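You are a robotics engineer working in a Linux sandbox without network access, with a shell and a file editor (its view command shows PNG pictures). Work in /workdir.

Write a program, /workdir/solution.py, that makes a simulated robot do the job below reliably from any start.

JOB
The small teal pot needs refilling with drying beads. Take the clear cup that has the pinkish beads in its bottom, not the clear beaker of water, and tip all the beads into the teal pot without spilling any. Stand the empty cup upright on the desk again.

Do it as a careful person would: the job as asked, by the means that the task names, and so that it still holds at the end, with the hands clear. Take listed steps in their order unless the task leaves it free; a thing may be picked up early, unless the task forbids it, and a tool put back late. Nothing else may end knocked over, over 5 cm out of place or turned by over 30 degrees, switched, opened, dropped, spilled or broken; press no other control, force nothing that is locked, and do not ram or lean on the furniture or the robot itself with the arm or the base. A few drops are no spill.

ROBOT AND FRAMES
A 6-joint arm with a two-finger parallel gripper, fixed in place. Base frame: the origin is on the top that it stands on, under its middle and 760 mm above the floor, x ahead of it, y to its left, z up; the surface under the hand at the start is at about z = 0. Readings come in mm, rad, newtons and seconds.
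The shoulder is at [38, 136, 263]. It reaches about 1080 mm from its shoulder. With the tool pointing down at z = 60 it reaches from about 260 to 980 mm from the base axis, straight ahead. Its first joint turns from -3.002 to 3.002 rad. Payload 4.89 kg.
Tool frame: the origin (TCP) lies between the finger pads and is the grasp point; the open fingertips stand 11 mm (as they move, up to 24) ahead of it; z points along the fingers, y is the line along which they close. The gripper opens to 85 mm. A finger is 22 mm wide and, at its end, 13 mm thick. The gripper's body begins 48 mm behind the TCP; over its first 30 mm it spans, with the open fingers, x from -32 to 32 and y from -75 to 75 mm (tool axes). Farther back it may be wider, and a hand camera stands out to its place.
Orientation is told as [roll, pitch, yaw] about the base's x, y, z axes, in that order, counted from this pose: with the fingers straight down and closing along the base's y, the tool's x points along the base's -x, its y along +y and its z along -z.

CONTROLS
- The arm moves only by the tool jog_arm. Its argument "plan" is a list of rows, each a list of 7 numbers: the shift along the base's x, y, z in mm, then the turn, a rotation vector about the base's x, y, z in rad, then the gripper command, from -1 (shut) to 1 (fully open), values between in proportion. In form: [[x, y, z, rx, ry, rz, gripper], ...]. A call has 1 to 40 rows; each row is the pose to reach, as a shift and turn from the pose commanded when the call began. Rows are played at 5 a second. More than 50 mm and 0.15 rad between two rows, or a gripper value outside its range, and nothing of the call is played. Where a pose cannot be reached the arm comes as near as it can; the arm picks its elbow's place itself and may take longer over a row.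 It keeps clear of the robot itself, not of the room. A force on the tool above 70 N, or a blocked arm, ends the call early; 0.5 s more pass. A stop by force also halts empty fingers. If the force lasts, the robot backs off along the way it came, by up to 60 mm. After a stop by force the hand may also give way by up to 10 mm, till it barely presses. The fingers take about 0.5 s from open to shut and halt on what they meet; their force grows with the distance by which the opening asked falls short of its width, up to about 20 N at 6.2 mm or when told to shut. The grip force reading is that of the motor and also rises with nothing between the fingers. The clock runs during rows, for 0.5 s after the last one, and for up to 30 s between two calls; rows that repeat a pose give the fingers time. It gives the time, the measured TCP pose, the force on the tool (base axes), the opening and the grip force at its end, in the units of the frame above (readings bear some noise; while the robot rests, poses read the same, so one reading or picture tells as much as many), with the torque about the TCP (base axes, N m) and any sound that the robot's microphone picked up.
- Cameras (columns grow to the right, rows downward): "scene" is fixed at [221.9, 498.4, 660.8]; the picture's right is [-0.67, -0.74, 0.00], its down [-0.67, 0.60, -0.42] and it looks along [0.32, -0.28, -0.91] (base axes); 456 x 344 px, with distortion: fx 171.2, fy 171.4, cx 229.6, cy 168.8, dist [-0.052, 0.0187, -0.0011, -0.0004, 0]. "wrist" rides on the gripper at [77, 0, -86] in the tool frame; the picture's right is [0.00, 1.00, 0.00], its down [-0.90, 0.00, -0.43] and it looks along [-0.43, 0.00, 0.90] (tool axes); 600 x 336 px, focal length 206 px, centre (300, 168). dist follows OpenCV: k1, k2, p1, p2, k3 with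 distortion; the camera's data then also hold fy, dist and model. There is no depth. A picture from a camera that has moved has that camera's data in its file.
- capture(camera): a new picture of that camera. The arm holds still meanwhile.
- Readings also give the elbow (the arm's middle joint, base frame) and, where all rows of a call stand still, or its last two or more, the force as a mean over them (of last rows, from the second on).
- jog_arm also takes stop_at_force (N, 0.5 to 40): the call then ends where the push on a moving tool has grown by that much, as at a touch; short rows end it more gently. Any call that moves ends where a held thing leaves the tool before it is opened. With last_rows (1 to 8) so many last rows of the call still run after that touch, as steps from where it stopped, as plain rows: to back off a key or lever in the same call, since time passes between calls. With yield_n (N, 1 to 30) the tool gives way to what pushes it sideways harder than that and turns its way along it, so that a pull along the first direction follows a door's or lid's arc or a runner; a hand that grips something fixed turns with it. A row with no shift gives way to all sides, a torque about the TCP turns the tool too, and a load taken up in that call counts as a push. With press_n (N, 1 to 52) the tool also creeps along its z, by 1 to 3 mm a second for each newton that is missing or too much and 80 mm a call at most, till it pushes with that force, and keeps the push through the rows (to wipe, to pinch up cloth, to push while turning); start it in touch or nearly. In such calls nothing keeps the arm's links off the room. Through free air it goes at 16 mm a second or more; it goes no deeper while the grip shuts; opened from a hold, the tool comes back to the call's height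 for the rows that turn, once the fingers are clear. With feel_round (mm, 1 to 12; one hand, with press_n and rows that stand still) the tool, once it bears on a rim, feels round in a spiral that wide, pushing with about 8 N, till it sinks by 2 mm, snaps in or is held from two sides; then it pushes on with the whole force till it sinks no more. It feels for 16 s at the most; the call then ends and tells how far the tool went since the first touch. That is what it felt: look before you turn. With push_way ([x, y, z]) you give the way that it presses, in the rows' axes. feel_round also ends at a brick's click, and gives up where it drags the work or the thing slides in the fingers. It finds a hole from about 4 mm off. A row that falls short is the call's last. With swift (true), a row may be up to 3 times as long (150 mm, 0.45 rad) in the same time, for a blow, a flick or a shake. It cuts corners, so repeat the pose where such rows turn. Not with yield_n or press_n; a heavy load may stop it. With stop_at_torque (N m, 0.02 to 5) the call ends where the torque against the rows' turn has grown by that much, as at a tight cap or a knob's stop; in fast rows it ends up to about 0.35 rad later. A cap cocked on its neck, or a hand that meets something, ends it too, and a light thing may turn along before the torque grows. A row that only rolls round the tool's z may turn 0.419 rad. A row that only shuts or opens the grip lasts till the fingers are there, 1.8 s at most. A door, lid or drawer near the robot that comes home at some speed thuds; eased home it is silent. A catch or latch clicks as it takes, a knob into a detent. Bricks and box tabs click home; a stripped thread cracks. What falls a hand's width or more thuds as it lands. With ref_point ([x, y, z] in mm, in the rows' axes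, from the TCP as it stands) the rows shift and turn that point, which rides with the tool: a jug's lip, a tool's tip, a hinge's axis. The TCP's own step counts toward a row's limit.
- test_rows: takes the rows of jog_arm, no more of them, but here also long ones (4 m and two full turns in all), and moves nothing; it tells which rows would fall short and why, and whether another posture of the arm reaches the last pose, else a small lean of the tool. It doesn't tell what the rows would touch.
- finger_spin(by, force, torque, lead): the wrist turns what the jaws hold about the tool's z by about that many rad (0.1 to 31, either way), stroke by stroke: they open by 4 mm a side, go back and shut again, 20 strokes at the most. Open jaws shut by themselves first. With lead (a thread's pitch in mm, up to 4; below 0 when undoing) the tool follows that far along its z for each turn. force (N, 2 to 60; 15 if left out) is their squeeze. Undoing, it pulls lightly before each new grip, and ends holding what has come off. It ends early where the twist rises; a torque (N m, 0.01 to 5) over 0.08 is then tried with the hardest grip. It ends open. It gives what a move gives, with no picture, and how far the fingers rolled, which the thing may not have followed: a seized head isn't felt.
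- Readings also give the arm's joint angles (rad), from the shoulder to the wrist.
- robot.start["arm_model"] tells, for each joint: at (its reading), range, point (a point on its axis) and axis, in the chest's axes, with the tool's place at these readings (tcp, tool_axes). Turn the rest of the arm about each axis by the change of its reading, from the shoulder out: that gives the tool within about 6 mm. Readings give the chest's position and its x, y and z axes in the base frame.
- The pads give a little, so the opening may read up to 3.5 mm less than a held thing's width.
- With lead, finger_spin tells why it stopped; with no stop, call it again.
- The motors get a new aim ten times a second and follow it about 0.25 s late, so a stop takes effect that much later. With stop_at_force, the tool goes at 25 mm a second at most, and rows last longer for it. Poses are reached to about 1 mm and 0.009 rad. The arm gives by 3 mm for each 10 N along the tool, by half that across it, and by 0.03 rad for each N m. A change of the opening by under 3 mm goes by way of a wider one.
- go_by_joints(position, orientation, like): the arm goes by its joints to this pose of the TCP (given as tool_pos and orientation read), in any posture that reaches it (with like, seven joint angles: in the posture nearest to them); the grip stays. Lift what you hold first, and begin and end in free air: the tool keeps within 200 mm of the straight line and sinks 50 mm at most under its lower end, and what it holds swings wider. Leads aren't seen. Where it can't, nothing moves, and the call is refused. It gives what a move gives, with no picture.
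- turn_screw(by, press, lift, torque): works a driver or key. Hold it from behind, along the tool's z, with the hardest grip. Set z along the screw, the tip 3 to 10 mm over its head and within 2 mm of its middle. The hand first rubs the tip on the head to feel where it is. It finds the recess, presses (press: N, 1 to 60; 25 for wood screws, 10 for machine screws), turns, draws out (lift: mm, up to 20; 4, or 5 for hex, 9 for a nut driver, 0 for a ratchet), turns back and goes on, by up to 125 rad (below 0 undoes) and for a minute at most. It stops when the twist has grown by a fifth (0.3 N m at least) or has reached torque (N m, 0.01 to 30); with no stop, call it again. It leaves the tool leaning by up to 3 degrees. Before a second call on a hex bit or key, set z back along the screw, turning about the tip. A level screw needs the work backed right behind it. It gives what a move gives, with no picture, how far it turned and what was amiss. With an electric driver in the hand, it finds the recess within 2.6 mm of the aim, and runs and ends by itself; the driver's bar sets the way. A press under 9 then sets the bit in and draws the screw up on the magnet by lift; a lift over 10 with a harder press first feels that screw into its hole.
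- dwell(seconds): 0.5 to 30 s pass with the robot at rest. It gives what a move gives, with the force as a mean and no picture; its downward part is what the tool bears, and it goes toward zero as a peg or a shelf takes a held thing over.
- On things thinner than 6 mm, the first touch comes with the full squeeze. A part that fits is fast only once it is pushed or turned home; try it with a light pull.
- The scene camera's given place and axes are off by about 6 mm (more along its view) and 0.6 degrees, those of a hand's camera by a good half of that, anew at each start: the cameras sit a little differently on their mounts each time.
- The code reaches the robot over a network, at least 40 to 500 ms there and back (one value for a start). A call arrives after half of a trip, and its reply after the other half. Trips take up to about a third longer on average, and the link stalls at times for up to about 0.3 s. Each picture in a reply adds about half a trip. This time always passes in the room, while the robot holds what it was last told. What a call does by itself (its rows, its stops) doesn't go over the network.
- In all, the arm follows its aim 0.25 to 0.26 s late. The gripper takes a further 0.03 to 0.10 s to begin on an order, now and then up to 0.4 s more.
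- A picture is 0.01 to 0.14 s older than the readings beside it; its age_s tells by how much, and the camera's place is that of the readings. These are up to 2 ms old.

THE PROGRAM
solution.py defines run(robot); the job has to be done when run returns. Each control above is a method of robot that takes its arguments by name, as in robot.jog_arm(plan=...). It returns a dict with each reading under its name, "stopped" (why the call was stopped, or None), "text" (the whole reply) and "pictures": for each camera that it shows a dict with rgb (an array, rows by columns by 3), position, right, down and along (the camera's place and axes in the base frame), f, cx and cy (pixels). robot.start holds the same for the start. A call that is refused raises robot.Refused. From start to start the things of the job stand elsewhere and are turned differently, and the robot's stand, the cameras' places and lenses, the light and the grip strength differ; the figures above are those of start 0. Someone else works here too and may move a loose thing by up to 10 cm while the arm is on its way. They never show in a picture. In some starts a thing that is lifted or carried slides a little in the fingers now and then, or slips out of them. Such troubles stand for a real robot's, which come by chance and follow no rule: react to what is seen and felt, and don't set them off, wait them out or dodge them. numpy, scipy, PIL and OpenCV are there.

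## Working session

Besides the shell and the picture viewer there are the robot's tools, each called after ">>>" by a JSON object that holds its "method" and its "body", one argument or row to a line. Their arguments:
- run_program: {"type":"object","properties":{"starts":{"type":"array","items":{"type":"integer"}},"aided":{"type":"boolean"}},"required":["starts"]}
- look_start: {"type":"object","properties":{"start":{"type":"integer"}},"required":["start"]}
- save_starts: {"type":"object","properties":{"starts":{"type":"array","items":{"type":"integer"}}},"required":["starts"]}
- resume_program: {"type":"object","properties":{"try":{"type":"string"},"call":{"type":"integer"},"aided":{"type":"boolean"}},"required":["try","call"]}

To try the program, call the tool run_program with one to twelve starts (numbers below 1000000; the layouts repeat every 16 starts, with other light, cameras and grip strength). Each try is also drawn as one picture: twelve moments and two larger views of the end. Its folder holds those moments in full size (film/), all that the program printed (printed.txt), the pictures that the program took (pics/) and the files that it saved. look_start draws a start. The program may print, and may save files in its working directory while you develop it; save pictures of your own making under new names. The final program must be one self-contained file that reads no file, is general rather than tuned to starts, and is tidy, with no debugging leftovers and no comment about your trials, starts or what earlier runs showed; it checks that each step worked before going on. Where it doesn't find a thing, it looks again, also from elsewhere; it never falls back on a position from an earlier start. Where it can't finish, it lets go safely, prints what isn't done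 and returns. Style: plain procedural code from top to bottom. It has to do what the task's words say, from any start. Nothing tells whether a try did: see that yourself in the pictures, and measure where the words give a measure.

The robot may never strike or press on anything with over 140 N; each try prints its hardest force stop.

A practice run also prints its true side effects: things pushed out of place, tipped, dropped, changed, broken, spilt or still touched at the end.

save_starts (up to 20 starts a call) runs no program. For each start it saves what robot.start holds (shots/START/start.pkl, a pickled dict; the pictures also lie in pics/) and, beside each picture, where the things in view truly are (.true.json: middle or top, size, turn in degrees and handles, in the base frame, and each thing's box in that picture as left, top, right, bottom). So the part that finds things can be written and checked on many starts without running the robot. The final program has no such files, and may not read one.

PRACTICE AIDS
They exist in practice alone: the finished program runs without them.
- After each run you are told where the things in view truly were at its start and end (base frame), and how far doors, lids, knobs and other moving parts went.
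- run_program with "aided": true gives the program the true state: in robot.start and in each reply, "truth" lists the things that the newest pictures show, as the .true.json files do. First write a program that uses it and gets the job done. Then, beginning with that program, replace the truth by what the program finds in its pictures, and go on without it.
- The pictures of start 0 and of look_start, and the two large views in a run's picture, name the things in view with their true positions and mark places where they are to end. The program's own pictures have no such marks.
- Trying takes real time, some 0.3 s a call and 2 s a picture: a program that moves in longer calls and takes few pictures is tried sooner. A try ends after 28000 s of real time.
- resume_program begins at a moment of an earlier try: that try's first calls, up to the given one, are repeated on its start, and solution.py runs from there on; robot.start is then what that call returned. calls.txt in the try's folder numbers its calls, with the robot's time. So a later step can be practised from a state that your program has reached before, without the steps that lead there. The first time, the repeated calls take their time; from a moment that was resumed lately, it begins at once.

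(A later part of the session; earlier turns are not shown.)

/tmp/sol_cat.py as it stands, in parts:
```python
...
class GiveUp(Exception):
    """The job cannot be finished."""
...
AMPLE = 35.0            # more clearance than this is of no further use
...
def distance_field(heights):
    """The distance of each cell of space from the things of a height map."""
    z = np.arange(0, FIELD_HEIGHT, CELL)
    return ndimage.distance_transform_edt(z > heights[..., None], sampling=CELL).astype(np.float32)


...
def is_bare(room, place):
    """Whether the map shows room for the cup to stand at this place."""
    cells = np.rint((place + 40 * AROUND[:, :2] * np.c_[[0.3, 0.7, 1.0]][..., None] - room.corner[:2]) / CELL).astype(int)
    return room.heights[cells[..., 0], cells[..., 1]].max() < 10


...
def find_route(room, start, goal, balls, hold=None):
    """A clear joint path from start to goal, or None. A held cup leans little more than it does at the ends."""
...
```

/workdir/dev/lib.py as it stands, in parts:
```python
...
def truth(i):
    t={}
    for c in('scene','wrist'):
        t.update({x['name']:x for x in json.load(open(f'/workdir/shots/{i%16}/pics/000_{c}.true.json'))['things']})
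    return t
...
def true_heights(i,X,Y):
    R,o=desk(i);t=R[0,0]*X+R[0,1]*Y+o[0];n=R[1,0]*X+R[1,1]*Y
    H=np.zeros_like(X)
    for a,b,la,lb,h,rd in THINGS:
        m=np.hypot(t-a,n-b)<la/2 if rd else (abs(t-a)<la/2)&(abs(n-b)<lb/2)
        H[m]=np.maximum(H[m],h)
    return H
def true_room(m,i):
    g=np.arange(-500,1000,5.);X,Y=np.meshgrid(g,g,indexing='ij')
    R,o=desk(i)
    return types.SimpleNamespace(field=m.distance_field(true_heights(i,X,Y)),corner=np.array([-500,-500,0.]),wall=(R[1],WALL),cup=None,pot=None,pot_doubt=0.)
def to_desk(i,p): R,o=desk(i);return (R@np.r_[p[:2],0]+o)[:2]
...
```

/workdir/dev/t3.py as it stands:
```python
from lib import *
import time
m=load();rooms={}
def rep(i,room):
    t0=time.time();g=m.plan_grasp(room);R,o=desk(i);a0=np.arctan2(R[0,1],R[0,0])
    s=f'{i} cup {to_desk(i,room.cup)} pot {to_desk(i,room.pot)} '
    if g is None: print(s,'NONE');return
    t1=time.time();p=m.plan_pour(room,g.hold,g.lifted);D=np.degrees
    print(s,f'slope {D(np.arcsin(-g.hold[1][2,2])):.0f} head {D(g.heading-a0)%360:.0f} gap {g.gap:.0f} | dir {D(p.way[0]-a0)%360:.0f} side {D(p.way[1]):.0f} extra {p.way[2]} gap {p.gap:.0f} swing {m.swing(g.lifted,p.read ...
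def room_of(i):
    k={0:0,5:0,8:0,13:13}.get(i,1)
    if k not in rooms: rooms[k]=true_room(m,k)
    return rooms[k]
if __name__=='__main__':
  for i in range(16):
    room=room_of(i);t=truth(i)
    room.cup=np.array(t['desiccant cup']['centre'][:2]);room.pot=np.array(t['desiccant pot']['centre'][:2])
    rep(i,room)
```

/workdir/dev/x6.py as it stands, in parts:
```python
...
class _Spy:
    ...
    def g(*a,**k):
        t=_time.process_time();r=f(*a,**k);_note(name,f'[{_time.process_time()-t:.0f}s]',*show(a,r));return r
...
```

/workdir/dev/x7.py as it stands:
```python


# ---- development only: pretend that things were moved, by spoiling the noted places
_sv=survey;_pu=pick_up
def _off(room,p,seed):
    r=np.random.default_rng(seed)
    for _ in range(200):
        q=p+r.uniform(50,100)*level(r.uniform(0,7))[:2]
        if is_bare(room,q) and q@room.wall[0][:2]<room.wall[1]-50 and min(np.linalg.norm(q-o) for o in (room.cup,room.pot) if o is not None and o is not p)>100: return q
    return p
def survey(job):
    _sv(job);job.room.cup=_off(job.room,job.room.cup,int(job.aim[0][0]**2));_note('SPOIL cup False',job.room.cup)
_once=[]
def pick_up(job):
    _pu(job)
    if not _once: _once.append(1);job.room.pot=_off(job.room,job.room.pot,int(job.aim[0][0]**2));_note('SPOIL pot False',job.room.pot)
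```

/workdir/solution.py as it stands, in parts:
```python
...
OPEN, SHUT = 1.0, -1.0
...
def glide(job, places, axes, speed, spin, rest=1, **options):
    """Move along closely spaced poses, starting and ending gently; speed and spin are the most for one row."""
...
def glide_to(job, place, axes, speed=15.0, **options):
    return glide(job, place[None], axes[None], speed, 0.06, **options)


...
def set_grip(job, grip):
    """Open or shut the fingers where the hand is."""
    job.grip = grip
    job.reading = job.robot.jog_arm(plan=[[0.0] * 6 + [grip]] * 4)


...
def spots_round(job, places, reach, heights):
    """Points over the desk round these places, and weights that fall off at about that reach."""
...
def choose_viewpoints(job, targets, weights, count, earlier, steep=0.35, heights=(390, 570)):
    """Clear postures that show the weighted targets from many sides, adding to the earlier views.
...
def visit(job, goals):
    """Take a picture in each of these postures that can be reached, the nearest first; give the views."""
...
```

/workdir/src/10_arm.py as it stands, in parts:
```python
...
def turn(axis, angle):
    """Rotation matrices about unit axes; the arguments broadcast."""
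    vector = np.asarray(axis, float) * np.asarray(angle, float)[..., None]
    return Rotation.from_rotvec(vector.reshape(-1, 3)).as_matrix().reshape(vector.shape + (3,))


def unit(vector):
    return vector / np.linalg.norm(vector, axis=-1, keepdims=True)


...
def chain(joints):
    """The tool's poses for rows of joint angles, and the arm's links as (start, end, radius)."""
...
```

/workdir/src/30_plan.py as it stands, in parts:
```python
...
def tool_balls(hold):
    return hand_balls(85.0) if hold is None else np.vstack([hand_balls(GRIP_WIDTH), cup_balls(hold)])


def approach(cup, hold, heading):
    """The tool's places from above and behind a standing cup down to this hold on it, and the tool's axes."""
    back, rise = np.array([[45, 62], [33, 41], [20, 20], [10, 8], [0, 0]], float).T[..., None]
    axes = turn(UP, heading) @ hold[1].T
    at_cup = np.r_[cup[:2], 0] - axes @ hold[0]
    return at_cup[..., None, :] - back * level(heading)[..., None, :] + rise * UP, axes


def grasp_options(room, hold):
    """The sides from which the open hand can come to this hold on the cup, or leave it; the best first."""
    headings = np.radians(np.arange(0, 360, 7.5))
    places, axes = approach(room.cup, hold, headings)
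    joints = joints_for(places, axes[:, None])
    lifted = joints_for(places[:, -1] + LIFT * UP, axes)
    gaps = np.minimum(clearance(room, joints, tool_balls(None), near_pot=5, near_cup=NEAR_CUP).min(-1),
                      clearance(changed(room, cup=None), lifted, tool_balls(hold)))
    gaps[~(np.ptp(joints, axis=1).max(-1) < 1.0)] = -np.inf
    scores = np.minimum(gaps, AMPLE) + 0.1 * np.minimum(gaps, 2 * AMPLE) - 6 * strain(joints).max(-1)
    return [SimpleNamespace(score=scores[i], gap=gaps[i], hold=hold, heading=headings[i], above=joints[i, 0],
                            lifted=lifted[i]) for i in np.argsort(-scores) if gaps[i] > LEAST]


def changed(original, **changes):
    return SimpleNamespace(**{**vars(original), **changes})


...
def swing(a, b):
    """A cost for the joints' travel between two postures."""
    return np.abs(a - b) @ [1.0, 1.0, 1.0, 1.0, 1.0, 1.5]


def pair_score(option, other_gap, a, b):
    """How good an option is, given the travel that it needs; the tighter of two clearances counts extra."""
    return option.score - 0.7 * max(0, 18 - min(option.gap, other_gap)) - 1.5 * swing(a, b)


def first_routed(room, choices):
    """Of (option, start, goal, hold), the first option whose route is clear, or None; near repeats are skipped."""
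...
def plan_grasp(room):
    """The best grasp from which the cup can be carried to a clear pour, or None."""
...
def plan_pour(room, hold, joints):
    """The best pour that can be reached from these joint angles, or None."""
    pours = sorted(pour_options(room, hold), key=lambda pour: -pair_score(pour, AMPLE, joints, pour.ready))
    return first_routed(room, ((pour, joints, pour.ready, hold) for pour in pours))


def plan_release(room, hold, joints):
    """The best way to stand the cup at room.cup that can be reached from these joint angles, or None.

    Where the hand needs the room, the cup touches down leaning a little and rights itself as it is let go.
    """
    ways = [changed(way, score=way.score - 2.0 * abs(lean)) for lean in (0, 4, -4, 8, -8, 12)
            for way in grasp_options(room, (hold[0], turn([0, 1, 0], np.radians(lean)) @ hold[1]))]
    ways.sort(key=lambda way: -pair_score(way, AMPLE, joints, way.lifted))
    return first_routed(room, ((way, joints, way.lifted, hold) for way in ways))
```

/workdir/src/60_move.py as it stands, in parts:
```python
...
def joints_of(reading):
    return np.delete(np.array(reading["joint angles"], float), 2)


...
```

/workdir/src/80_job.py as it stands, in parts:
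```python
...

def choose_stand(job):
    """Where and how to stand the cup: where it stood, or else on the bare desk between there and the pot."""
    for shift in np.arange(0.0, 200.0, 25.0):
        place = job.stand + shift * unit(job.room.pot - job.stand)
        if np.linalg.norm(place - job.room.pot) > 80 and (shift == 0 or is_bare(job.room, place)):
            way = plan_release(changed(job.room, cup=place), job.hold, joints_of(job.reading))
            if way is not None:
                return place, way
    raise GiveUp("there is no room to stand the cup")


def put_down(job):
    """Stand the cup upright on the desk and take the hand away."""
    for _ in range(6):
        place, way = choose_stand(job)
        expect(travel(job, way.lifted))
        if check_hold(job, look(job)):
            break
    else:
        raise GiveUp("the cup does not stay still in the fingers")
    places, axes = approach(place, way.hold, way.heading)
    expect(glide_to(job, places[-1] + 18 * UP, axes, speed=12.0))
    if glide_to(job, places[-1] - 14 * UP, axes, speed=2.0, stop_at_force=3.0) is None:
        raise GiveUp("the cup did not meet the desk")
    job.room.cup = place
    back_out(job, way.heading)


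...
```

>>> {"method": "run_program", "body": {
  "starts": [32,35,46,37],
  "aided": true
}}

```text
start 32: the program crashed; ended at 104 s after 48 calls; force stops 0; side effects: bead cup is still touched; picture: runs/017_start32/film.png
truly, at the start (base frame, mm): desiccant cup middle [279.0, 460.0, 43.0], turned -118.0 degrees; desiccant pot middle [120.0, 554.0, 30.0], turned 156.0 degrees; spray bottle trigger middle [466.0, 390.0, 225.0], turned to -0.0 degrees (shut 0.0, open 20.0); masking tape middle [388.0, 505.0, 515.0], turned 124.0 degrees; spray bottle middle [491.0, 364.0, 135.0], turned -45.0 degrees; brush cup middle [332.0, 332.0, 38.0], turned -45.0 degrees; water beaker middle [400.0, 265.0, 55.0], turned -45.0 degrees; failed print middle [310.0, 564.0, 11.0], turned -27.0 degrees; safety goggles middle [381.0, 500.0, 679.0], turned 135.0 degrees; dryer lid middle [513.0, 75.0, 124.0], turned to -0.0 degrees (shut 0.0, open 95.0); sanding block middle [102.0, 272.0, 15.0], turned 35.0 degrees; bench scale middle [202.0, 131.0, 9.0], turned -45.0 degrees; failed print middle [285.0, 589.0, 10.0], turned -36.0 degrees; scrap tray middle [286.0, 590.0, 18.0], turned -45.0 degrees; failed print middle [260.0, 614.0, 8.0], turned -45.0 degrees; filament dryer middle [519.0, 81.0, 36.0], turned -45.0 degrees
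truly, at the end (base frame, mm): desiccant cup middle [280.0, 460.0, 123.0], turned -120.0 degrees; desiccant pot middle [120.0, 554.0, 30.0], turned 156.0 degrees; failed print middle [310.0, 564.0, 11.0], turned -27.0 degrees; brush cup middle [332.0, 332.0, 38.0], turned -45.0 degrees; failed print middle [285.0, 589.0, 10.0], turned -36.0 degrees; scrap tray middle [286.0, 590.0, 18.0], turned -45.0 degrees; failed print middle [260.0, 614.0, 8.0], turned -45.0 degrees; spray bottle trigger middle [466.0, 390.0, 225.0], turned to -0.0 degrees (shut 0.0, open 20.0); spray bottle middle [491.0, 364.0, 135.0], turned -45.0 degrees; water beaker middle [400.0, 265.0, 55.0], turned -45.0 degrees; pen pot middle [187.0, 675.0, 49.0], turned -45.0 degrees; bench scale middle [202.0, 131.0, 9.0], turned -45.0 degrees; folded cleaning cloth middle [-49.0, 361.0, 10.0], turned -41.0 degrees; sponge middle [25.0, 194.0, 16.0]; masking tape middle [388.0, 505.0, 515.0], turned 124.0 degrees
truly, parts that move: spray bottle trigger turns from 0 (shut) to 20 (open) degrees: -0 at the start, -0 to -0 on the way, -0 at the end; dryer lid turns from 0 (shut) to 95 (open) degrees: -0 at the start, -0 to -0 on the way, -0 at the end; bench scale tare button slides from 0 (shut) to 2 (open) mm: -0 at the start, -0 to -0 on the way, -0 at the end
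Traceback (most recent call last):
  File "solution.py", line 1310, in run
    try: _run(spy)
         ~~~~^^^^^
  File "solution.py", line 1256, in run
    pick_up(job)
    ~~~~~~~^^^^^
  File "solution.py", line 1332, in pick_up
    if not _once: _once.append(1);job.room.pot=_off(job.room,job.room.pot,int(job.aim[0][0]**2));_note('SPOIL pot False',job.room.pot)
                                               ~~~~^^^^^^^^^^^^^^^^^^^^^^^^^^^^^^^^^^^^^^^^^^^^^
  File "solution.py", line 1325, in _off
    if is_bare(room,q) and q@room.wall[0][:2]<room.wall[1]-50 and min(np.linalg.norm(q-o) for o in (room.cup,room.pot) if o is not None and o is not p)>100: return q
                                                                  ~~~^^^^^^^^^^^^^^^^^^^^^^^^^^^^^^^^^^^^^^^^^^^^^^^^^^^^^^^^^^^^^^^^^^^^^^^^^^^^^^^^^^
ValueError: min() iterable argument is empty

start 35: the program crashed; ended at 97 s after 46 calls; force stops 0; side effects: bead cup is still touched; picture: runs/017_start35/film.png
truly, at the start (base frame, mm): desiccant cup middle [165.0, 501.0, 43.0], turned -86.0 degrees; desiccant pot middle [257.0, 397.0, 30.0], turned -46.0 degrees; wire brush middle [-26.0, 918.0, 423.0], turned 45.0 degrees; pen pot middle [223.0, 640.0, 49.0], turned -45.0 degrees; masking tape middle [208.0, 685.0, 717.0], turned 124.0 degrees; folded cleaning cloth middle [-14.0, 325.0, 10.0], turned -41.0 degrees; failed print middle [296.0, 578.0, 8.0], turned -45.0 degrees; failed print middle [320.0, 554.0, 10.0], turned -36.0 degrees; scrap tray middle [322.0, 555.0, 18.0], turned -45.0 degrees
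truly, at the end (base frame, mm): desiccant cup middle [165.0, 500.0, 122.0], turned -86.0 degrees; desiccant pot middle [257.0, 397.0, 30.0], turned -46.0 degrees; pen pot middle [223.0, 640.0, 49.0], turned -45.0 degrees; failed print middle [296.0, 578.0, 8.0], turned -45.0 degrees; failed print middle [320.0, 554.0, 10.0], turned -36.0 degrees; scrap tray middle [322.0, 555.0, 18.0], turned -45.0 degrees; failed print middle [345.0, 529.0, 11.0], turned -27.0 degrees; folded cleaning cloth middle [-14.0, 325.0, 10.0], turned -41.0 degrees; sanding block middle [138.0, 237.0, 15.0], turned 35.0 degrees; brush cup middle [368.0, 297.0, 38.0], turned -45.0 degrees; water beaker middle [435.0, 230.0, 55.0], turned -45.0 degrees; spray bottle middle [527.0, 329.0, 135.0], turned -45.0 degrees; bench scale middle [237.0, 95.0, 9.0], turned -45.0 degrees
truly, parts that move: dryer lid turns from 0 (shut) to 95 (open) degrees: -0 at the start, -0 to -0 on the way, -0 at the end; bench scale tare button slides from 0 (shut) to 2 (open) mm: -0 at the start, -0 to -0 on the way, -0 at the end; spray bottle trigger turns from 0 (shut) to 20 (open) degrees: -0 at the start, -0 to -0 on the way, -0 at the end
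Traceback (most recent call last):
  File "solution.py", line 1310, in run
    try: _run(spy)
         ~~~~^^^^^
  File "solution.py", line 1256, in run
    pick_up(job)
    ~~~~~~~^^^^^
  File "solution.py", line 1332, in pick_up
    if not _once: _once.append(1);job.room.pot=_off(job.room,job.room.pot,int(job.aim[0][0]**2));_note('SPOIL pot False',job.room.pot)
                                               ~~~~^^^^^^^^^^^^^^^^^^^^^^^^^^^^^^^^^^^^^^^^^^^^^
  File "solution.py", line 1325, in _off
    if is_bare(room,q) and q@room.wall[0][:2]<room.wall[1]-50 and min(np.linalg.norm(q-o) for o in (room.cup,room.pot) if o is not None and o is not p)>100: return q
                                                                  ~~~^^^^^^^^^^^^^^^^^^^^^^^^^^^^^^^^^^^^^^^^^^^^^^^^^^^^^^^^^^^^^^^^^^^^^^^^^^^^^^^^^^
ValueError: min() iterable argument is empty

start 46: the program crashed; ended at 146 s after 50 calls; force stops 0; side effects: bead cup is still touched; picture: runs/017_start46/film.png
truly, at the start (base frame, mm): desiccant cup middle [214.0, 407.0, 43.0], turned 98.0 degrees; desiccant pot middle [403.0, 454.0, 30.0], turned 124.0 degrees; masking tape middle [424.0, 470.0, 515.0], turned 124.0 degrees; safety goggles middle [416.0, 465.0, 679.0], turned 135.0 degrees; spray bottle trigger middle [501.0, 355.0, 225.0], turned to -0.0 degrees (shut 0.0, open 20.0); pen pot middle [223.0, 640.0, 49.0], turned -45.0 degrees; failed print middle [320.0, 554.0, 10.0], turned -36.0 degrees; scrap tray middle [322.0, 555.0, 18.0], turned -45.0 degrees; failed print middle [296.0, 578.0, 8.0], turned -45.0 degrees
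truly, at the end (base frame, mm): desiccant cup middle [215.0, 406.0, 119.0], turned 95.0 degrees; desiccant pot middle [403.0, 454.0, 30.0], turned 124.0 degrees; brush cup middle [368.0, 297.0, 38.0], turned -45.0 degrees; failed print middle [345.0, 529.0, 11.0], turned -27.0 degrees; failed print middle [320.0, 554.0, 10.0], turned -36.0 degrees; scrap tray middle [322.0, 555.0, 18.0], turned -45.0 degrees; sanding block middle [138.0, 237.0, 15.0], turned 35.0 degrees; failed print middle [296.0, 578.0, 8.0], turned -45.0 degrees; pen pot middle [223.0, 640.0, 49.0], turned -45.0 degrees; folded cleaning cloth middle [-14.0, 325.0, 10.0], turned -41.0 degrees; water beaker middle [435.0, 230.0, 55.0], turned -45.0 degrees; spray bottle trigger middle [501.0, 355.0, 225.0], turned to -0.0 degrees (shut 0.0, open 20.0); sponge middle [60.0, 159.0, 16.0]; spray bottle middle [527.0, 329.0, 135.0], turned -45.0 degrees; bench scale middle [237.0, 95.0, 9.0], turned -45.0 degrees; bench scale tare button middle [215.0, -4.0, 19.0], slid to -0.0 (shut 0.0, open 2.0)
truly, parts that move: spray bottle trigger turns from 0 (shut) to 20 (open) degrees: -0 at the start, -0 to -0 on the way, -0 at the end; dryer lid turns from 0 (shut) to 95 (open) degrees: -0 at the start, -0 to -0 on the way, -0 at the end; bench scale tare button slides from 0 (shut) to 2 (open) mm: -0 at the start, -0 to -0 on the way, -0 at the end
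Traceback (most recent call last):
  File "solution.py", line 1310, in run
    try: _run(spy)
         ~~~~^^^^^
  File "solution.py", line 1256, in run
    pick_up(job)
    ~~~~~~~^^^^^
  File "solution.py", line 1332, in pick_up
    if not _once: _once.append(1);job.room.pot=_off(job.room,job.room.pot,int(job.aim[0][0]**2));_note('SPOIL pot False',job.room.pot)
                                               ~~~~^^^^^^^^^^^^^^^^^^^^^^^^^^^^^^^^^^^^^^^^^^^^^
  File "solution.py", line 1325, in _off
    if is_bare(room,q) and q@room.wall[0][:2]<room.wall[1]-50 and min(np.linalg.norm(q-o) for o in (room.cup,room.pot) if o is not None and o is not p)>100: return q
                                                                  ~~~^^^^^^^^^^^^^^^^^^^^^^^^^^^^^^^^^^^^^^^^^^^^^^^^^^^^^^^^^^^^^^^^^^^^^^^^^^^^^^^^^^
ValueError: min() iterable argument is empty

start 37: the program crashed; ended at 98 s after 46 calls; force stops 0; side effects: bead cup is still touched; picture: runs/017_start37/film.png
truly, at the start (base frame, mm): desiccant cup middle [78.0, 526.0, 43.0], turned 61.0 degrees; desiccant pot middle [223.0, 450.0, 30.0], turned -77.0 degrees; masking tape middle [388.0, 505.0, 515.0], turned 124.0 degrees; spray bottle trigger middle [466.0, 390.0, 225.0], turned to -0.0 degrees (shut 0.0, open 20.0); brush cup middle [332.0, 332.0, 38.0], turned -45.0 degrees; spray bottle middle [491.0, 364.0, 135.0], turned -45.0 degrees; water beaker middle [400.0, 265.0, 55.0], turned -45.0 degrees; sanding block middle [102.0, 272.0, 15.0], turned 35.0 degrees; failed print middle [310.0, 564.0, 11.0], turned -27.0 degrees; failed print middle [285.0, 589.0, 10.0], turned -36.0 degrees; scrap tray middle [286.0, 590.0, 18.0], turned -45.0 degrees; failed print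 middle [260.0, 614.0, 8.0], turned -45.0 degrees; pen pot middle [187.0, 675.0, 49.0], turned -45.0 degrees; bench scale middle [202.0, 131.0, 9.0], turned -45.0 degrees
truly, at the end (base frame, mm): desiccant cup middle [79.0, 527.0, 123.0], turned 60.0 degrees; desiccant pot middle [223.0, 450.0, 30.0], turned -77.0 degrees; pen pot middle [187.0, 675.0, 49.0], turned -45.0 degrees; failed print middle [260.0, 614.0, 8.0], turned -45.0 degrees; folded cleaning cloth middle [-49.0, 361.0, 10.0], turned -41.0 degrees; failed print middle [285.0, 589.0, 10.0], turned -36.0 degrees; scrap tray middle [286.0, 590.0, 18.0], turned -45.0 degrees; failed print middle [310.0, 564.0, 11.0], turned -27.0 degrees; sanding block middle [102.0, 272.0, 15.0], turned 35.0 degrees; brush cup middle [332.0, 332.0, 38.0], turned -45.0 degrees; sponge middle [25.0, 194.0, 16.0]; spray bottle trigger middle [466.0, 390.0, 225.0], turned to -0.0 degrees (shut 0.0, open 20.0); water beaker middle [400.0, 265.0, 55.0], turned -45.0 degrees; bench scale middle [202.0, 131.0, 9.0], turned -45.0 degrees; spray bottle middle [491.0, 364.0, 135.0], turned -45.0 degrees
truly, parts that move: spray bottle trigger turns from 0 (shut) to 20 (open) degrees: -0 at the start, -0 to -0 on the way, -0 at the end; dryer lid turns from 0 (shut) to 95 (open) degrees: -0 at the start, -0 to -0 on the way, -0 at the end; bench scale tare button slides from 0 (shut) to 2 (open) mm: -0 at the start, -0 to -0 on the way, -0 at the end
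Traceback (most recent call last):
  File "solution.py", line 1310, in run
    try: _run(spy)
         ~~~~^^^^^
  File "solution.py", line 1256, in run
    pick_up(job)
    ~~~~~~~^^^^^
  File "solution.py", line 1332, in pick_up
    if not _once: _once.append(1);job.room.pot=_off(job.room,job.room.pot,int(job.aim[0][0]**2));_note('SPOIL pot False',job.room.pot)
                                               ~~~~^^^^^^^^^^^^^^^^^^^^^^^^^^^^^^^^^^^^^^^^^^^^^
  File "solution.py", line 1325, in _off
    if is_bare(room,q) and q@room.wall[0][:2]<room.wall[1]-50 and min(np.linalg.norm(q-o) for o in (room.cup,room.pot) if o is not None and o is not p)>100: return q
                                                                  ~~~^^^^^^^^^^^^^^^^^^^^^^^^^^^^^^^^^^^^^^^^^^^^^^^^^^^^^^^^^^^^^^^^^^^^^^^^^^^^^^^^^^
ValueError: min() iterable argument is empty
```

```bash
cd /workdir; sed -i 's/min(np.linalg.norm(q-o) for o in (room.cup,room.pot) if o is not None and o is not p)>100/all(np.linalg.norm(q-o)>100 for o in (room.cup,room.pot) if o is not None and o is not p)/' dev/x7.py; cat src/*.py dev/x6.py dev/x7.py > solution.py; cd dev; python sm.py 017 | cut -c1-400
```

```text
017_start32 SPOIL cup False [342.63, 482.24]; grasp slope 37 head 337 gap 18; in_place cup False; confirm cup False [279.52, 459.64]; grasp slope 30 head 7 gap 19; w64.2; h(25,-12,28°,0.98)
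017_start35 SPOIL cup False [105.09, 535.42]; grasp slope 44 head 0 gap 35; in_place cup False; confirm cup False [166.68, 499.25]; grasp slope 37 head 352 gap 41; w65.0; h(23,-18,34°,0.96)
017_start37 SPOIL cup False [92.43, 433.59]; grasp slope 24 head 315 gap 32; in_place cup False; confirm cup False [78.26, 526.61]; grasp slope 24 head 315 gap 35; w64.5; h(26,-12,23°,0.86)
017_start46 SPOIL cup False [203.14, 505.24]; grasp slope 24 head 127 gap 15; in_place cup False; confirm cup False [214.56, 406.99]; grasp slope 30 head 300 gap 36; w64.8; h(22,-10,32°,0.87)
```

>>> {"method": "run_program", "body": {
  "starts": [32,35,46,37],
  "aided": true
}}

```text
start 32: the program ran to its end; ended at 179 s after 73 calls; force stops 0; side effects: none; picture: runs/018_start32/film.png
truly, at the start (base frame, mm): desiccant cup middle [279.0, 460.0, 43.0], turned -118.0 degrees; desiccant pot middle [120.0, 554.0, 30.0], turned 156.0 degrees; spray bottle trigger middle [466.0, 390.0, 225.0], turned to -0.0 degrees (shut 0.0, open 20.0); masking tape middle [388.0, 505.0, 515.0], turned 124.0 degrees; spray bottle middle [491.0, 364.0, 135.0], turned -45.0 degrees; brush cup middle [332.0, 332.0, 38.0], turned -45.0 degrees; water beaker middle [400.0, 265.0, 55.0], turned -45.0 degrees; failed print middle [310.0, 564.0, 11.0], turned -27.0 degrees; safety goggles middle [381.0, 500.0, 679.0], turned 135.0 degrees; dryer lid middle [513.0, 75.0, 124.0], turned to -0.0 degrees (shut 0.0, open 95.0); sanding block middle [102.0, 272.0, 15.0], turned 35.0 degrees; bench scale middle [202.0, 131.0, 9.0], turned -45.0 degrees; failed print middle [285.0, 589.0, 10.0], turned -36.0 degrees; scrap tray middle [286.0, 590.0, 18.0], turned -45.0 degrees; failed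 print middle [260.0, 614.0, 8.0], turned -45.0 degrees; filament dryer middle [519.0, 81.0, 36.0], turned -45.0 degrees
truly, at the end (base frame, mm): desiccant cup middle [280.0, 460.0, 43.0], turned -119.0 degrees; desiccant pot middle [120.0, 554.0, 30.0], turned 156.0 degrees; pen pot middle [187.0, 675.0, 49.0], turned -45.0 degrees; folded cleaning cloth middle [-49.0, 361.0, 10.0], turned -41.0 degrees; failed print middle [260.0, 614.0, 8.0], turned -45.0 degrees; failed print middle [285.0, 589.0, 10.0], turned -36.0 degrees; scrap tray middle [286.0, 590.0, 18.0], turned -45.0 degrees; failed print middle [310.0, 564.0, 11.0], turned -27.0 degrees; sanding block middle [102.0, 272.0, 15.0], turned 35.0 degrees; brush cup middle [332.0, 332.0, 38.0], turned -45.0 degrees; sponge middle [25.0, 194.0, 16.0]
truly, parts that move: spray bottle trigger turns from 0 (shut) to 20 (open) degrees: -0 at the start, -0 to -0 on the way, -0 at the end; dryer lid turns from 0 (shut) to 95 (open) degrees: -0 at the start, -0 to -0 on the way, -0 at the end; bench scale tare button slides from 0 (shut) to 2 (open) mm: -0 at the start, -0 to -0 on the way, -0 at the end
The beads are in the pot and the empty cup stands upright.

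start 35: the program ran to its end; ended at 185 s after 75 calls; force stops 0; side effects: none; picture: runs/018_start35/film.png
truly, at the start (base frame, mm): desiccant cup middle [165.0, 501.0, 43.0], turned -86.0 degrees; desiccant pot middle [257.0, 397.0, 30.0], turned -46.0 degrees; wire brush middle [-26.0, 918.0, 423.0], turned 45.0 degrees; pen pot middle [223.0, 640.0, 49.0], turned -45.0 degrees; masking tape middle [208.0, 685.0, 717.0], turned 124.0 degrees; folded cleaning cloth middle [-14.0, 325.0, 10.0], turned -41.0 degrees; failed print middle [296.0, 578.0, 8.0], turned -45.0 degrees; failed print middle [320.0, 554.0, 10.0], turned -36.0 degrees; scrap tray middle [322.0, 555.0, 18.0], turned -45.0 degrees
truly, at the end (base frame, mm): desiccant cup middle [166.0, 500.0, 43.0], turned -86.0 degrees; desiccant pot middle [257.0, 397.0, 30.0], turned -46.0 degrees; failed print middle [345.0, 529.0, 11.0], turned -27.0 degrees; failed print middle [320.0, 554.0, 10.0], turned -36.0 degrees; scrap tray middle [322.0, 555.0, 18.0], turned -45.0 degrees; failed print middle [296.0, 578.0, 8.0], turned -45.0 degrees; brush cup middle [368.0, 297.0, 38.0], turned -45.0 degrees; pen pot middle [223.0, 640.0, 49.0], turned -45.0 degrees; sanding block middle [138.0, 237.0, 15.0], turned 35.0 degrees; folded cleaning cloth middle [-14.0, 325.0, 10.0], turned -41.0 degrees; water beaker middle [435.0, 230.0, 55.0], turned -45.0 degrees; spray bottle middle [527.0, 329.0, 135.0], turned -45.0 degrees; sponge middle [60.0, 159.0, 16.0]; bench scale middle [237.0, 95.0, 9.0], turned -45.0 degrees; masking tape middle [424.0, 470.0, 515.0], turned 124.0 degrees
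truly, parts that move: dryer lid turns from 0 (shut) to 95 (open) degrees: -0 at the start, -0 to -0 on the way, -0 at the end; bench scale tare button slides from 0 (shut) to 2 (open) mm: -0 at the start, -0 to -0 on the way, -0 at the end; spray bottle trigger turns from 0 (shut) to 20 (open) degrees: -0 at the start, -0 to -0 on the way, -0 at the end
The beads are in the pot and the empty cup stands upright.

start 46: the program ran to its end; ended at 226 s after 73 calls; force stops 0; side effects: none; picture: runs/018_start46/film.png
truly, at the start (base frame, mm): desiccant cup middle [214.0, 407.0, 43.0], turned 98.0 degrees; desiccant pot middle [403.0, 454.0, 30.0], turned 124.0 degrees; masking tape middle [424.0, 470.0, 515.0], turned 124.0 degrees; safety goggles middle [416.0, 465.0, 679.0], turned 135.0 degrees; spray bottle trigger middle [501.0, 355.0, 225.0], turned to -0.0 degrees (shut 0.0, open 20.0); pen pot middle [223.0, 640.0, 49.0], turned -45.0 degrees; failed print middle [320.0, 554.0, 10.0], turned -36.0 degrees; scrap tray middle [322.0, 555.0, 18.0], turned -45.0 degrees; failed print middle [296.0, 578.0, 8.0], turned -45.0 degrees
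truly, at the end (base frame, mm): desiccant cup middle [306.0, 299.0, 43.0], turned 88.0 degrees; desiccant pot middle [403.0, 454.0, 30.0], turned 124.0 degrees; failed print middle [345.0, 529.0, 11.0], turned -27.0 degrees; scrap tray middle [322.0, 555.0, 18.0], turned -45.0 degrees; failed print middle [320.0, 554.0, 10.0], turned -36.0 degrees; spray bottle trigger middle [501.0, 355.0, 225.0], turned to -0.0 degrees (shut 0.0, open 20.0); brush cup middle [379.0, 294.0, 38.0], turned -35.0 degrees; failed print middle [296.0, 578.0, 8.0], turned -45.0 degrees; spray bottle middle [527.0, 329.0, 135.0], turned -45.0 degrees; water beaker middle [435.0, 230.0, 55.0], turned -45.0 degrees; pen pot middle [223.0, 640.0, 49.0], turned -45.0 degrees; sanding block middle [138.0, 237.0, 15.0], turned 35.0 degrees; masking tape middle [424.0, 470.0, 515.0], turned 124.0 degrees; bench scale middle [237.0, 95.0, 9.0], turned -45.0 degrees; folded cleaning cloth middle [-14.0, 325.0, 10.0], turned -41.0 degrees; dryer lid middle [549.0, 40.0, 124.0], turned to -0.0 degrees (shut 0.0, open 95.0)
truly, parts that move: spray bottle trigger turns from 0 (shut) to 20 (open) degrees: -0 at the start, -0 to -0 on the way, -0 at the end; dryer lid turns from 0 (shut) to 95 (open) degrees: -0 at the start, -0 to -0 on the way, -0 at the end; bench scale tare button slides from 0 (shut) to 2 (open) mm: -0 at the start, -0 to -0 on the way, -0 at the end
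The beads are in the pot and the empty cup stands upright.

start 37: the program ran to its end; ended at 185 s after 72 calls; force stops 0; side effects: none; picture: runs/018_start37/film.png
truly, at the start (base frame, mm): desiccant cup middle [78.0, 526.0, 43.0], turned 61.0 degrees; desiccant pot middle [223.0, 450.0, 30.0], turned -77.0 degrees; masking tape middle [388.0, 505.0, 515.0], turned 124.0 degrees; spray bottle trigger middle [466.0, 390.0, 225.0], turned to -0.0 degrees (shut 0.0, open 20.0); brush cup middle [332.0, 332.0, 38.0], turned -45.0 degrees; spray bottle middle [491.0, 364.0, 135.0], turned -45.0 degrees; water beaker middle [400.0, 265.0, 55.0], turned -45.0 degrees; sanding block middle [102.0, 272.0, 15.0], turned 35.0 degrees; failed print middle [310.0, 564.0, 11.0], turned -27.0 degrees; failed print middle [285.0, 589.0, 10.0], turned -36.0 degrees; scrap tray middle [286.0, 590.0, 18.0], turned -45.0 degrees; failed print middle [260.0, 614.0, 8.0], turned -45.0 degrees; pen pot middle [187.0, 675.0, 49.0], turned -45.0 degrees; bench scale middle [202.0, 131.0, 9.0], turned -45.0 degrees
truly, at the end (base frame, mm): desiccant cup middle [76.0, 527.0, 43.0], turned 57.0 degrees; desiccant pot middle [223.0, 450.0, 30.0], turned -77.0 degrees; failed print middle [310.0, 564.0, 11.0], turned -27.0 degrees; scrap tray middle [286.0, 590.0, 18.0], turned -45.0 degrees; brush cup middle [332.0, 332.0, 38.0], turned -45.0 degrees; failed print middle [260.0, 614.0, 8.0], turned -45.0 degrees; sanding block middle [102.0, 272.0, 15.0], turned 35.0 degrees; water beaker middle [400.0, 265.0, 55.0], turned -45.0 degrees; folded cleaning cloth middle [-49.0, 361.0, 10.0], turned -41.0 degrees; spray bottle middle [491.0, 364.0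, 135.0], turned -45.0 degrees; sponge middle [25.0, 194.0, 16.0]; bench scale middle [202.0, 131.0, 9.0], turned -45.0 degrees; masking tape middle [388.0, 505.0, 515.0], turned 124.0 degrees
truly, parts that move: spray bottle trigger turns from 0 (shut) to 20 (open) degrees: -0 at the start, -0 to -0 on the way, -0 at the end; dryer lid turns from 0 (shut) to 95 (open) degrees: -0 at the start, -0 to -0 on the way, -0 at the end; bench scale tare button slides from 0 (shut) to 2 (open) mm: -0 at the start, -0 to -0 on the way, -0 at the end
The beads are in the pot and the empty cup stands upright.
```

```bash
cd /workdir/dev; python sm.py 018_start3 | cut -c1-900; sed -n '/SPOIL pot/,$p' ../runs/018_start46/trace.txt | cut -c1-260
```

```text
018_start32 SPOIL cup False [211.01, 454.77]; grasp slope 44 head 352 gap 34; in_place cup False; confirm cup False [280.09, 459.88]; grasp slope 44 head 307 gap 23; w65.9; h(20,-19,41°,0.76); SPOIL pot False [98.22, 611.11]; pour [103, 65] extra 13 gap 33; h(22,-19,38°,0.60); in_place pot False; confirm pot False [118.92, 555.12]; pour [330, 0] extra 0 gap 24; h(20,-19,41°,0.82); h(20,-19,40°,0.81); h(20,-18,40°,0.81); release head 307 slope 44 gap 23; h(20,-19,42°,0.77); !stopped in row 13: the force on the tool cha; beads_in cup 0; beads_in pot 0.42
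018_start35 SPOIL cup False [144.42, 547.84]; grasp slope 37 head 0 gap 35; in_place cup False; confirm cup False [166.55, 499.5]; grasp slope 37 head 352 gap 41; w64.8; h(24,-17,34°,0.95); SPOIL pot False [333.81, 399.86]; pour [160, 15] extra 24 gap 20.71; h(22,-18,38°,0.97); h(22,-18,39°,0.91); in_place pot False; confirm pot False [257.02, 395.81]; pour [180, 0] extra 8 gap 23; h(23,-17,37°,0.97); h(22,-18,38°,0.96); h(22,-17,38°,0.91); release head 352 slope 37 gap 41; h(24,-17,34°,0.94); !stopped in row 12: the force on the tool cha; beads_in cup 0; beads_in pot 0.67
018_start37 SPOIL cup False [43.15, 597.02]; grasp slope 37 head 135 gap 33; in_place cup False; confirm cup False [77.17, 526.17]; grasp slope 30 head 307 gap 42; w65.5; h(24,-14,33°,0.91); SPOIL pot False [208, 381.77]; pour [200, -30] extra 0 gap 23; h(25,-15,28°,0.98); h(24,-15,28°,0.94); in_place pot False; confirm pot False [222.11, 450.09]; pour [170, 0] extra 0 gap 26; h(23,-15,31°,0.93); h(22,-14,33°,0.92); release head 307 slope 30 gap 42; h(24,-14,34°,0.91); !stopped in row 13: the force on the tool cha; beads_in cup 0; beads_in pot 0.62
SPOIL pot False [318.72, 419.43]
plan_pour [1s] dir,side [230.0, -40.0] extra 5.33 gap 22.75
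  jog 27 136.4 [351.0, 458.0, 126.0] w 64.3 f [-0.8, 0.9, 0.0]  
  pic 23 nothing_moved {'cup': [359.0, 468.0, 119.0, 60], 'pot': [403.0, 454.0, 30.0, 0]}
find_hold [1s] [24.2, -1.43, -11.23] slope 24.3 score 0.95
in_place [0s] pot False
  jog 35 146.5 [424.0, 180.0, 329.0] w 64.3 f [0.3, 0.3, -0.5]  
  jog 5 148.7 [446.0, 157.0, 355.0] w 64.3 f [-0.6, -0.6, -0.4]  
  pic 24 visit {'cup': [450.0, 149.0, 343.0, 34], 'pot': [403.0, 454.0, 30.0, 0]}
seek [1s] pot [404.01, 454.18]
confirm [1s] pot False [404.01, 454.18]
plan_pour [1s] dir,side [126.67, 40.0] extra 5.33 gap 19.1
  jog 35 159.8 [434.0, 413.0, 126.0] w 64.3 f [0.1, 0.7, -1.4]  
  pic 25 nothing_moved {'cup': [441.0, 402.0, 119.0, 60], 'pot': [403.0, 454.0, 30.0, 0]}
find_hold [1s] [23.51, 0.27, -12.78] slope 26.82 score 0.85
in_place [0s] pot True
confirm [0s] pot True [404.01, 454.18]
  jog 9 164.2 [431.0, 419.0, 114.0] w 64.3 f [-0.9, -0.5, -1.1]  
  pic 26 pour_out {'cup': [439.0, 407.0, 111.0, 76], 'pot': [403.0, 454.0, 30.0, 0]}
find_hold [1s] [23.01, 0.56, -12.91] slope 27.06 score 0.77
in_place [0s] pot True
  jog 9 168.8 [426.0, 424.0, 109.0] w 64.3 f [-0.1, -0.4, -1.4]  
  jog 40 177.8 [414.0, 441.0, 120.0] w 64.3 f [-0.2, -0.5, -0.2]  
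  jog 13 181.4 [412.0, 443.0, 120.0] w 64.3 f [0.1, 0.1, -0.6]  
  jog 19 186.3 [434.0, 414.0, 127.0] w 64.3 f [0.3, 0.3, 0.2]  
plan_release [1s] head 352.5 slope 24.0 gap 32.48
  jog 27 195.4 [138.0, 392.0, 99.0] w 64.3 f [-0.6, -0.9, -0.2]  
  jog 25 201.6 [241.0, 332.0, 205.0] w 64.3 f [-0.1, -0.7, -0.8]  
  jog 14 204.4 [257.0, 371.0, 229.0] w 0.1 f [0.3, 0.0, -0.3] stopped in row 9: the held thing left the tool; the commanded pose is now the measured one 
  jog 4 208.6 [258.0, 370.0, 230.0] w 85.0 f [-0.5, -0.1, 0.6]  
  jog 8 211.2 [257.0, 370.0, 290.0] w 85.0 f [0.3, 0.4, 1.1]  
  jog 12 215.1 [182.0, 379.0, 198.0] w 85.0 f [0.6, 0.2, -0.2]  
  pic 27 visit {'cup': [306.0, 299.0, 43.0, 0], 'pot': [403.0, 454.0, 30.0, 0]}
search_near [0s] cup [307.0, 299.3] 0.66
  jog 7 219.9 [271.0, 309.0, 234.0] w 85.0 f [1.1, 0.0, -0.5]  
  pic 28 visit {'cup': [306.0, 299.0, 43.0, 0], 'pot': [403.0, 454.0, 30.0, 0]}
search_near [0s] cup [306.4, 299.3] 0.88
beads_in [2s] cup 0.0
  jog 11 224.7 [375.0, 452.0, 142.0] w 85.0 f [0.6, -0.2, 0.4]  
  pic 29 visit {'cup': [306.0, 299.0, 43.0, 0], 'pot': [403.0, 454.0, 30.0, 0]}
search_near [0s] pot [403.41, 454.48] 0.92
beads_in [0s] pot 0.65
```

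```bash
cd /workdir; python - <<'E'
s=open('src/30_plan.py').read()
a=s.index('def plan_release')
s=s[:a]+'''def plan_release(room, hold, joints, stand):
    """The best way to stand the cup that can be reached from these joint angles, or None.

    It goes back to its stand, or to the bare desk between there and the pot if that is much easier. Where the hand
    needs the room, the cup touches down leaning a little and rights itself as it is let go.
    """
    ways = []
    for shift in np.arange(0.0, np.linalg.norm(room.pot - stand) + 200, 35.0):
        place = stand + shift * unit(room.pot - stand)
        if np.linalg.norm(place - room.pot) > 82 and (shift == 0 or is_bare(room, place)):
            for lean in (0, 5, -5, 10):
                leaning = hold[0], turn([0, 1, 0], np.radians(lean)) @ hold[1]
                ways += [changed(way, cup=place, score=way.score - 2.0 * abs(lean) - 0.08 * shift)
                         for way in grasp_options(changed(room, cup=place), leaning)]
    ways.sort(key=lambda way: -pair_score(way, AMPLE, joints, way.lifted))
    return first_routed(room, ((way, joints, way.lifted, hold) for way in ways))
'''
s=s.replace("np.arange(0.0, np.linalg.norm(room.pot - stand) + 200, 35.0)","np.arange(0.0, np.linalg.norm(room.pot - stand), 30.0)")
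s=s.replace("- 1.5 * swing(a, b)\n","- 3.0 * swing(a, b)\n")
s=s.replace("scores = np.minimum(gaps, AMPLE) + 0.1 * np.minimum(gaps, 2 * AMPLE) - 6","scores = np.minimum(gaps, 25) + 0.2 * np.minimum(gaps, AMPLE + 10) - 6")
open('src/30_plan.py','w').write(s)
s=open('src/80_job.py').read()
a=s.index('def choose_stand');b=s.index('def put_down')
s=s[:a]+s[b:]
s=s.replace('''        place, way = choose_stand(job)
''','''        way = plan_release(job.room, job.hold, joints_of(job.reading), job.stand)
        if way is None:
            raise GiveUp("there is no room to stand the cup")
''').replace("approach(place, way.hold, way.heading)","approach(way.cup, way.hold, way.heading)").replace("    job.room.cup = place\n","    job.room.cup = way.cup\n")
open('src/80_job.py','w').write(s)
s=open('dev/t3.py').read()
s=s.replace("p=m.plan_pour(room,g.hold,g.lifted);","p=m.plan_pour(room,g.hold,g.lifted);t2=time.time();w=m.plan_release(m.changed(room,cup=None),g.hold,p.ready,room.cup);t2=time.time()-t2;").replace("{t1-t0:.1f}s'","{t1-t0:.1f}s | shift {np.linalg.norm(w.cup-room.cup):.0f} gap {w.gap:.0f} swing {m.swing(w.lifted,p.ready):.1f} {t2:.1f}s'").replace("s=f'{i} cup {to_desk(i,room.cup)} pot {to_desk(i,room.pot)} '","s=f'{i}'")
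open('dev/t3.py','w').write(s)
s=open('dev/lib.py').read()
s=s.replace("types.SimpleNamespace(field=m.distance_field(true_heights(i,X,Y)),","types.SimpleNamespace(heights=true_heights(i,X,Y),field=m.distance_field(true_heights(i,X,Y)),")
open('dev/lib.py','w').write(s)
E
cd dev; python t3.py | cut -c1-170
```

```text
0 slope 37 head 0 gap 22 | dir 345 side 0 extra 0.0 gap 25 swing 1.9 1.4s | shift 0 gap 22 swing 1.9 0.3s
1 slope 24 head 352 gap 39 | dir 255 side -30 extra 0.0 gap 20 swing 3.2 1.9s | shift 0 gap 39 swing 3.2 0.3s
2 slope 24 head 352 gap 39 | dir 275 side -30 extra 0.0 gap 24 swing 3.3 1.9s | shift 0 gap 39 swing 3.3 0.3s
3 slope 30 head 60 gap 42 | dir 125 side 75 extra 16.0 gap 30 swing 1.9 1.9s | shift 0 gap 42 swing 1.9 0.3s
4 slope 37 head 52 gap 38 | dir 115 side 45 extra 8.0 gap 24 swing 2.7 1.4s | shift 0 gap 38 swing 2.7 0.3s
5 slope 30 head 165 gap 29 | dir 165 side 15 extra 0.0 gap 26 swing 2.6 2.0s | shift 0 gap 29 swing 2.6 0.3s
6 slope 24 head 52 gap 39 | dir 355 side -30 extra 0.0 gap 21 swing 2.7 1.9s | shift 0 gap 39 swing 2.7 0.3s
7 slope 30 head 172 gap 31 | dir 155 side 0 extra 0.0 gap 23 swing 2.5 1.8s | shift 0 gap 31 swing 2.5 0.4s
8 slope 30 head 188 gap 23 | dir 195 side 0 extra 0.0 gap 33 swing 1.7 2.2s | shift 0 gap 23 swing 1.7 0.3s
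9 slope 24 head 352 gap 36 | dir 275 side -30 extra 0.0 gap 19 swing 3.2 2.8s | shift 0 gap 36 swing 3.2 0.4s
10 slope 12 head 202 gap 19 | dir 135 side 60 extra 10.666666666666666 gap 11 swing 7.6 2.9s | shift 0 gap 19 swing 7.6 1.5s
11 slope 24 head 345 gap 39 | dir 145 side 45 extra 8.0 gap 23 swing 7.8 3.3s | shift 0 gap 39 swing 7.8 1.1s
12 slope 30 head 30 gap 26 | dir 255 side -30 extra 0.0 gap 24 swing 3.8 1.7s | shift 0 gap 26 swing 3.8 0.2s
13 slope 24 head 75 gap 19 | dir 135 side 75 extra 13.333333333333334 gap 8 swing 2.2 1.4s | shift 90 gap 26 swing 2.0 0.5s
14 slope 24 head 38 gap 39 | dir 148 side 45 extra 8.0 gap 22 swing 8.0 3.7s | shift 0 gap 39 swing 8.0 1.8s
15 slope 30 head 165 gap 22 | dir 175 side 0 extra 0.0 gap 29 swing 2.4 2.1s | shift 0 gap 22 swing 2.4 0.8s
```

```bash
cd /workdir/dev; cat > t28.py <<'E'
from t3 import *
D=np.degrees
for i in (14,10):
    room=room_of(i);t=truth(i);room.cup=np.array(t['desiccant cup']['centre'][:2]);room.pot=np.array(t['desiccant pot']['centre'][:2])
    g=m.plan_grasp(room);p=m.plan_pour(room,g.hold,g.lifted);print(i,'lifted',g.lifted.round(1),'ready',p.ready.round(1))
    for sh in (0,60,90,120,210):
        pl=room.cup+sh*m.unit(room.pot-room.cup)
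        O=m.grasp_options(m.changed(room,cup=pl),g.hold)
        print(' ',sh,m.is_bare(room,pl),' '.join(f'{(D(o.heading)+45)%360:.0f}:{o.gap:.0f}/{m.swing(o.lifted,p.ready):.0f}' for o in sorted(O,key=lambda o:o.heading)))
    path=m.find_route(m.changed(room,cup=None),g.lifted,p.ready,m.tool_balls(g.hold),g.hold);P,A,_=m.chain(path)
    print('  z',P[::len(P)//10,2].round(),'lean',D(np.arccos((A@g.hold[1])[::len(P)//10,2,2])).round(),'len',np.linalg.norm(np.diff(P,axis=0),axis=1).sum().round())
E
python t28.py
```

```text
14 lifted [ 1.4  0.6  2.3  3.   2.7 -1.6] ready [0.8 0.5 2.3 3.5 1.9 2.4]
  0 True 45:26/8 52:6/9 345:26/8 352:24/8 0:12/8 22:7/8 30:20/8 38:39/8
  60 True 45:7/9 142:6/3 352:14/8 0:5/8 15:7/8 22:19/8 30:39/8 38:34/8
  90 True 352:6/8 15:11/8 22:16/8 30:18/8 38:22/8
  120 True 15:9/8 22:13/8 30:9/8 38:8/8
  210 True 
  z [137. 103.  86.  85.  63.  64. 151. 282. 207. 157. 131.] lean [ 0. 21. 38. 50. 64. 62. 47. 26. 39. 51. 59.] len 1041.0
10 lifted [0.8 0.5 2.1 1.6 0.5 0.4] ready [0.8 0.7 2.3 3.9 2.2 2.5]
  0 True 188:18/7 195:19/7 202:19/8 210:19/8 345:11/9 352:19/9 0:19/9 8:19/9 15:19/9
  60 True 202:5/8 352:18/9 0:19/9 8:19/9 15:6/9
  90 True 352:6/9 0:19/9 8:14/9
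  120 True 0:19/9 8:7/9
  210 True 
  z [142. 186. 249. 218. 162. 146. 179. 191. 166. 147.] lean [nan  7. 10. 24. 41. 49. 41. 46. 53. 58.] len 1028.0/workdir/dev/t28.py:11: RuntimeWarning: invalid value encountered in arccos
  print('  z',P[::len(P)//10,2].round(),'lean',D(np.arccos((A@g.hold[1])[::len(P)//10,2,2])).round(),'len',np.linalg.norm(np.diff(P,axis=0),axis=1).sum().round())
```

```bash
cd /workdir; cat > dev/x8.py <<'E'


# ---- development only: drop the emptied cup on the way back, then take pictures of it
_pd=put_down;_dropped=[]
def put_down(job):
    if _dropped: return _pd(job)
    _dropped.append(1)
    way=plan_release(job.room,job.hold,joints_of(job.reading),job.stand)
    path=find_route(job.room,joints_of(job.reading),way.lifted,tool_balls(job.hold),job.hold)
    P,A,_=chain(path);lean=np.arccos(np.clip((A@job.hold[1])[:,2,2],-1,1))
    ok=np.flatnonzero((np.linalg.norm(P[:,:2]-job.room.pot,axis=1)>100)&(np.linalg.norm(P[:,:2]-job.stand,axis=1)<70))
    k=ok[0] if len(ok) else len(P)-1
    glide(job,P[1:k+1],A[1:k+1],22,.09)
    if lean[k]<.6: glide_to(job,P[k],turn(job.aim[1][:,1],-.6)@job.aim[1])
    job.hold=None;set_grip(job,OPEN);job.robot.dwell(seconds=2);raise Slipped
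if 'search_fallen' not in globals():
  def beads_in(job,name):
    visit(job,choose_viewpoints(job,*spots_round(job,[job.room.cup],130.,[30.]),5,[],.6,(230,340)))
E
cat src/*.py dev/x6.py dev/x8.py > solution.py
```

```text
(no output)
```

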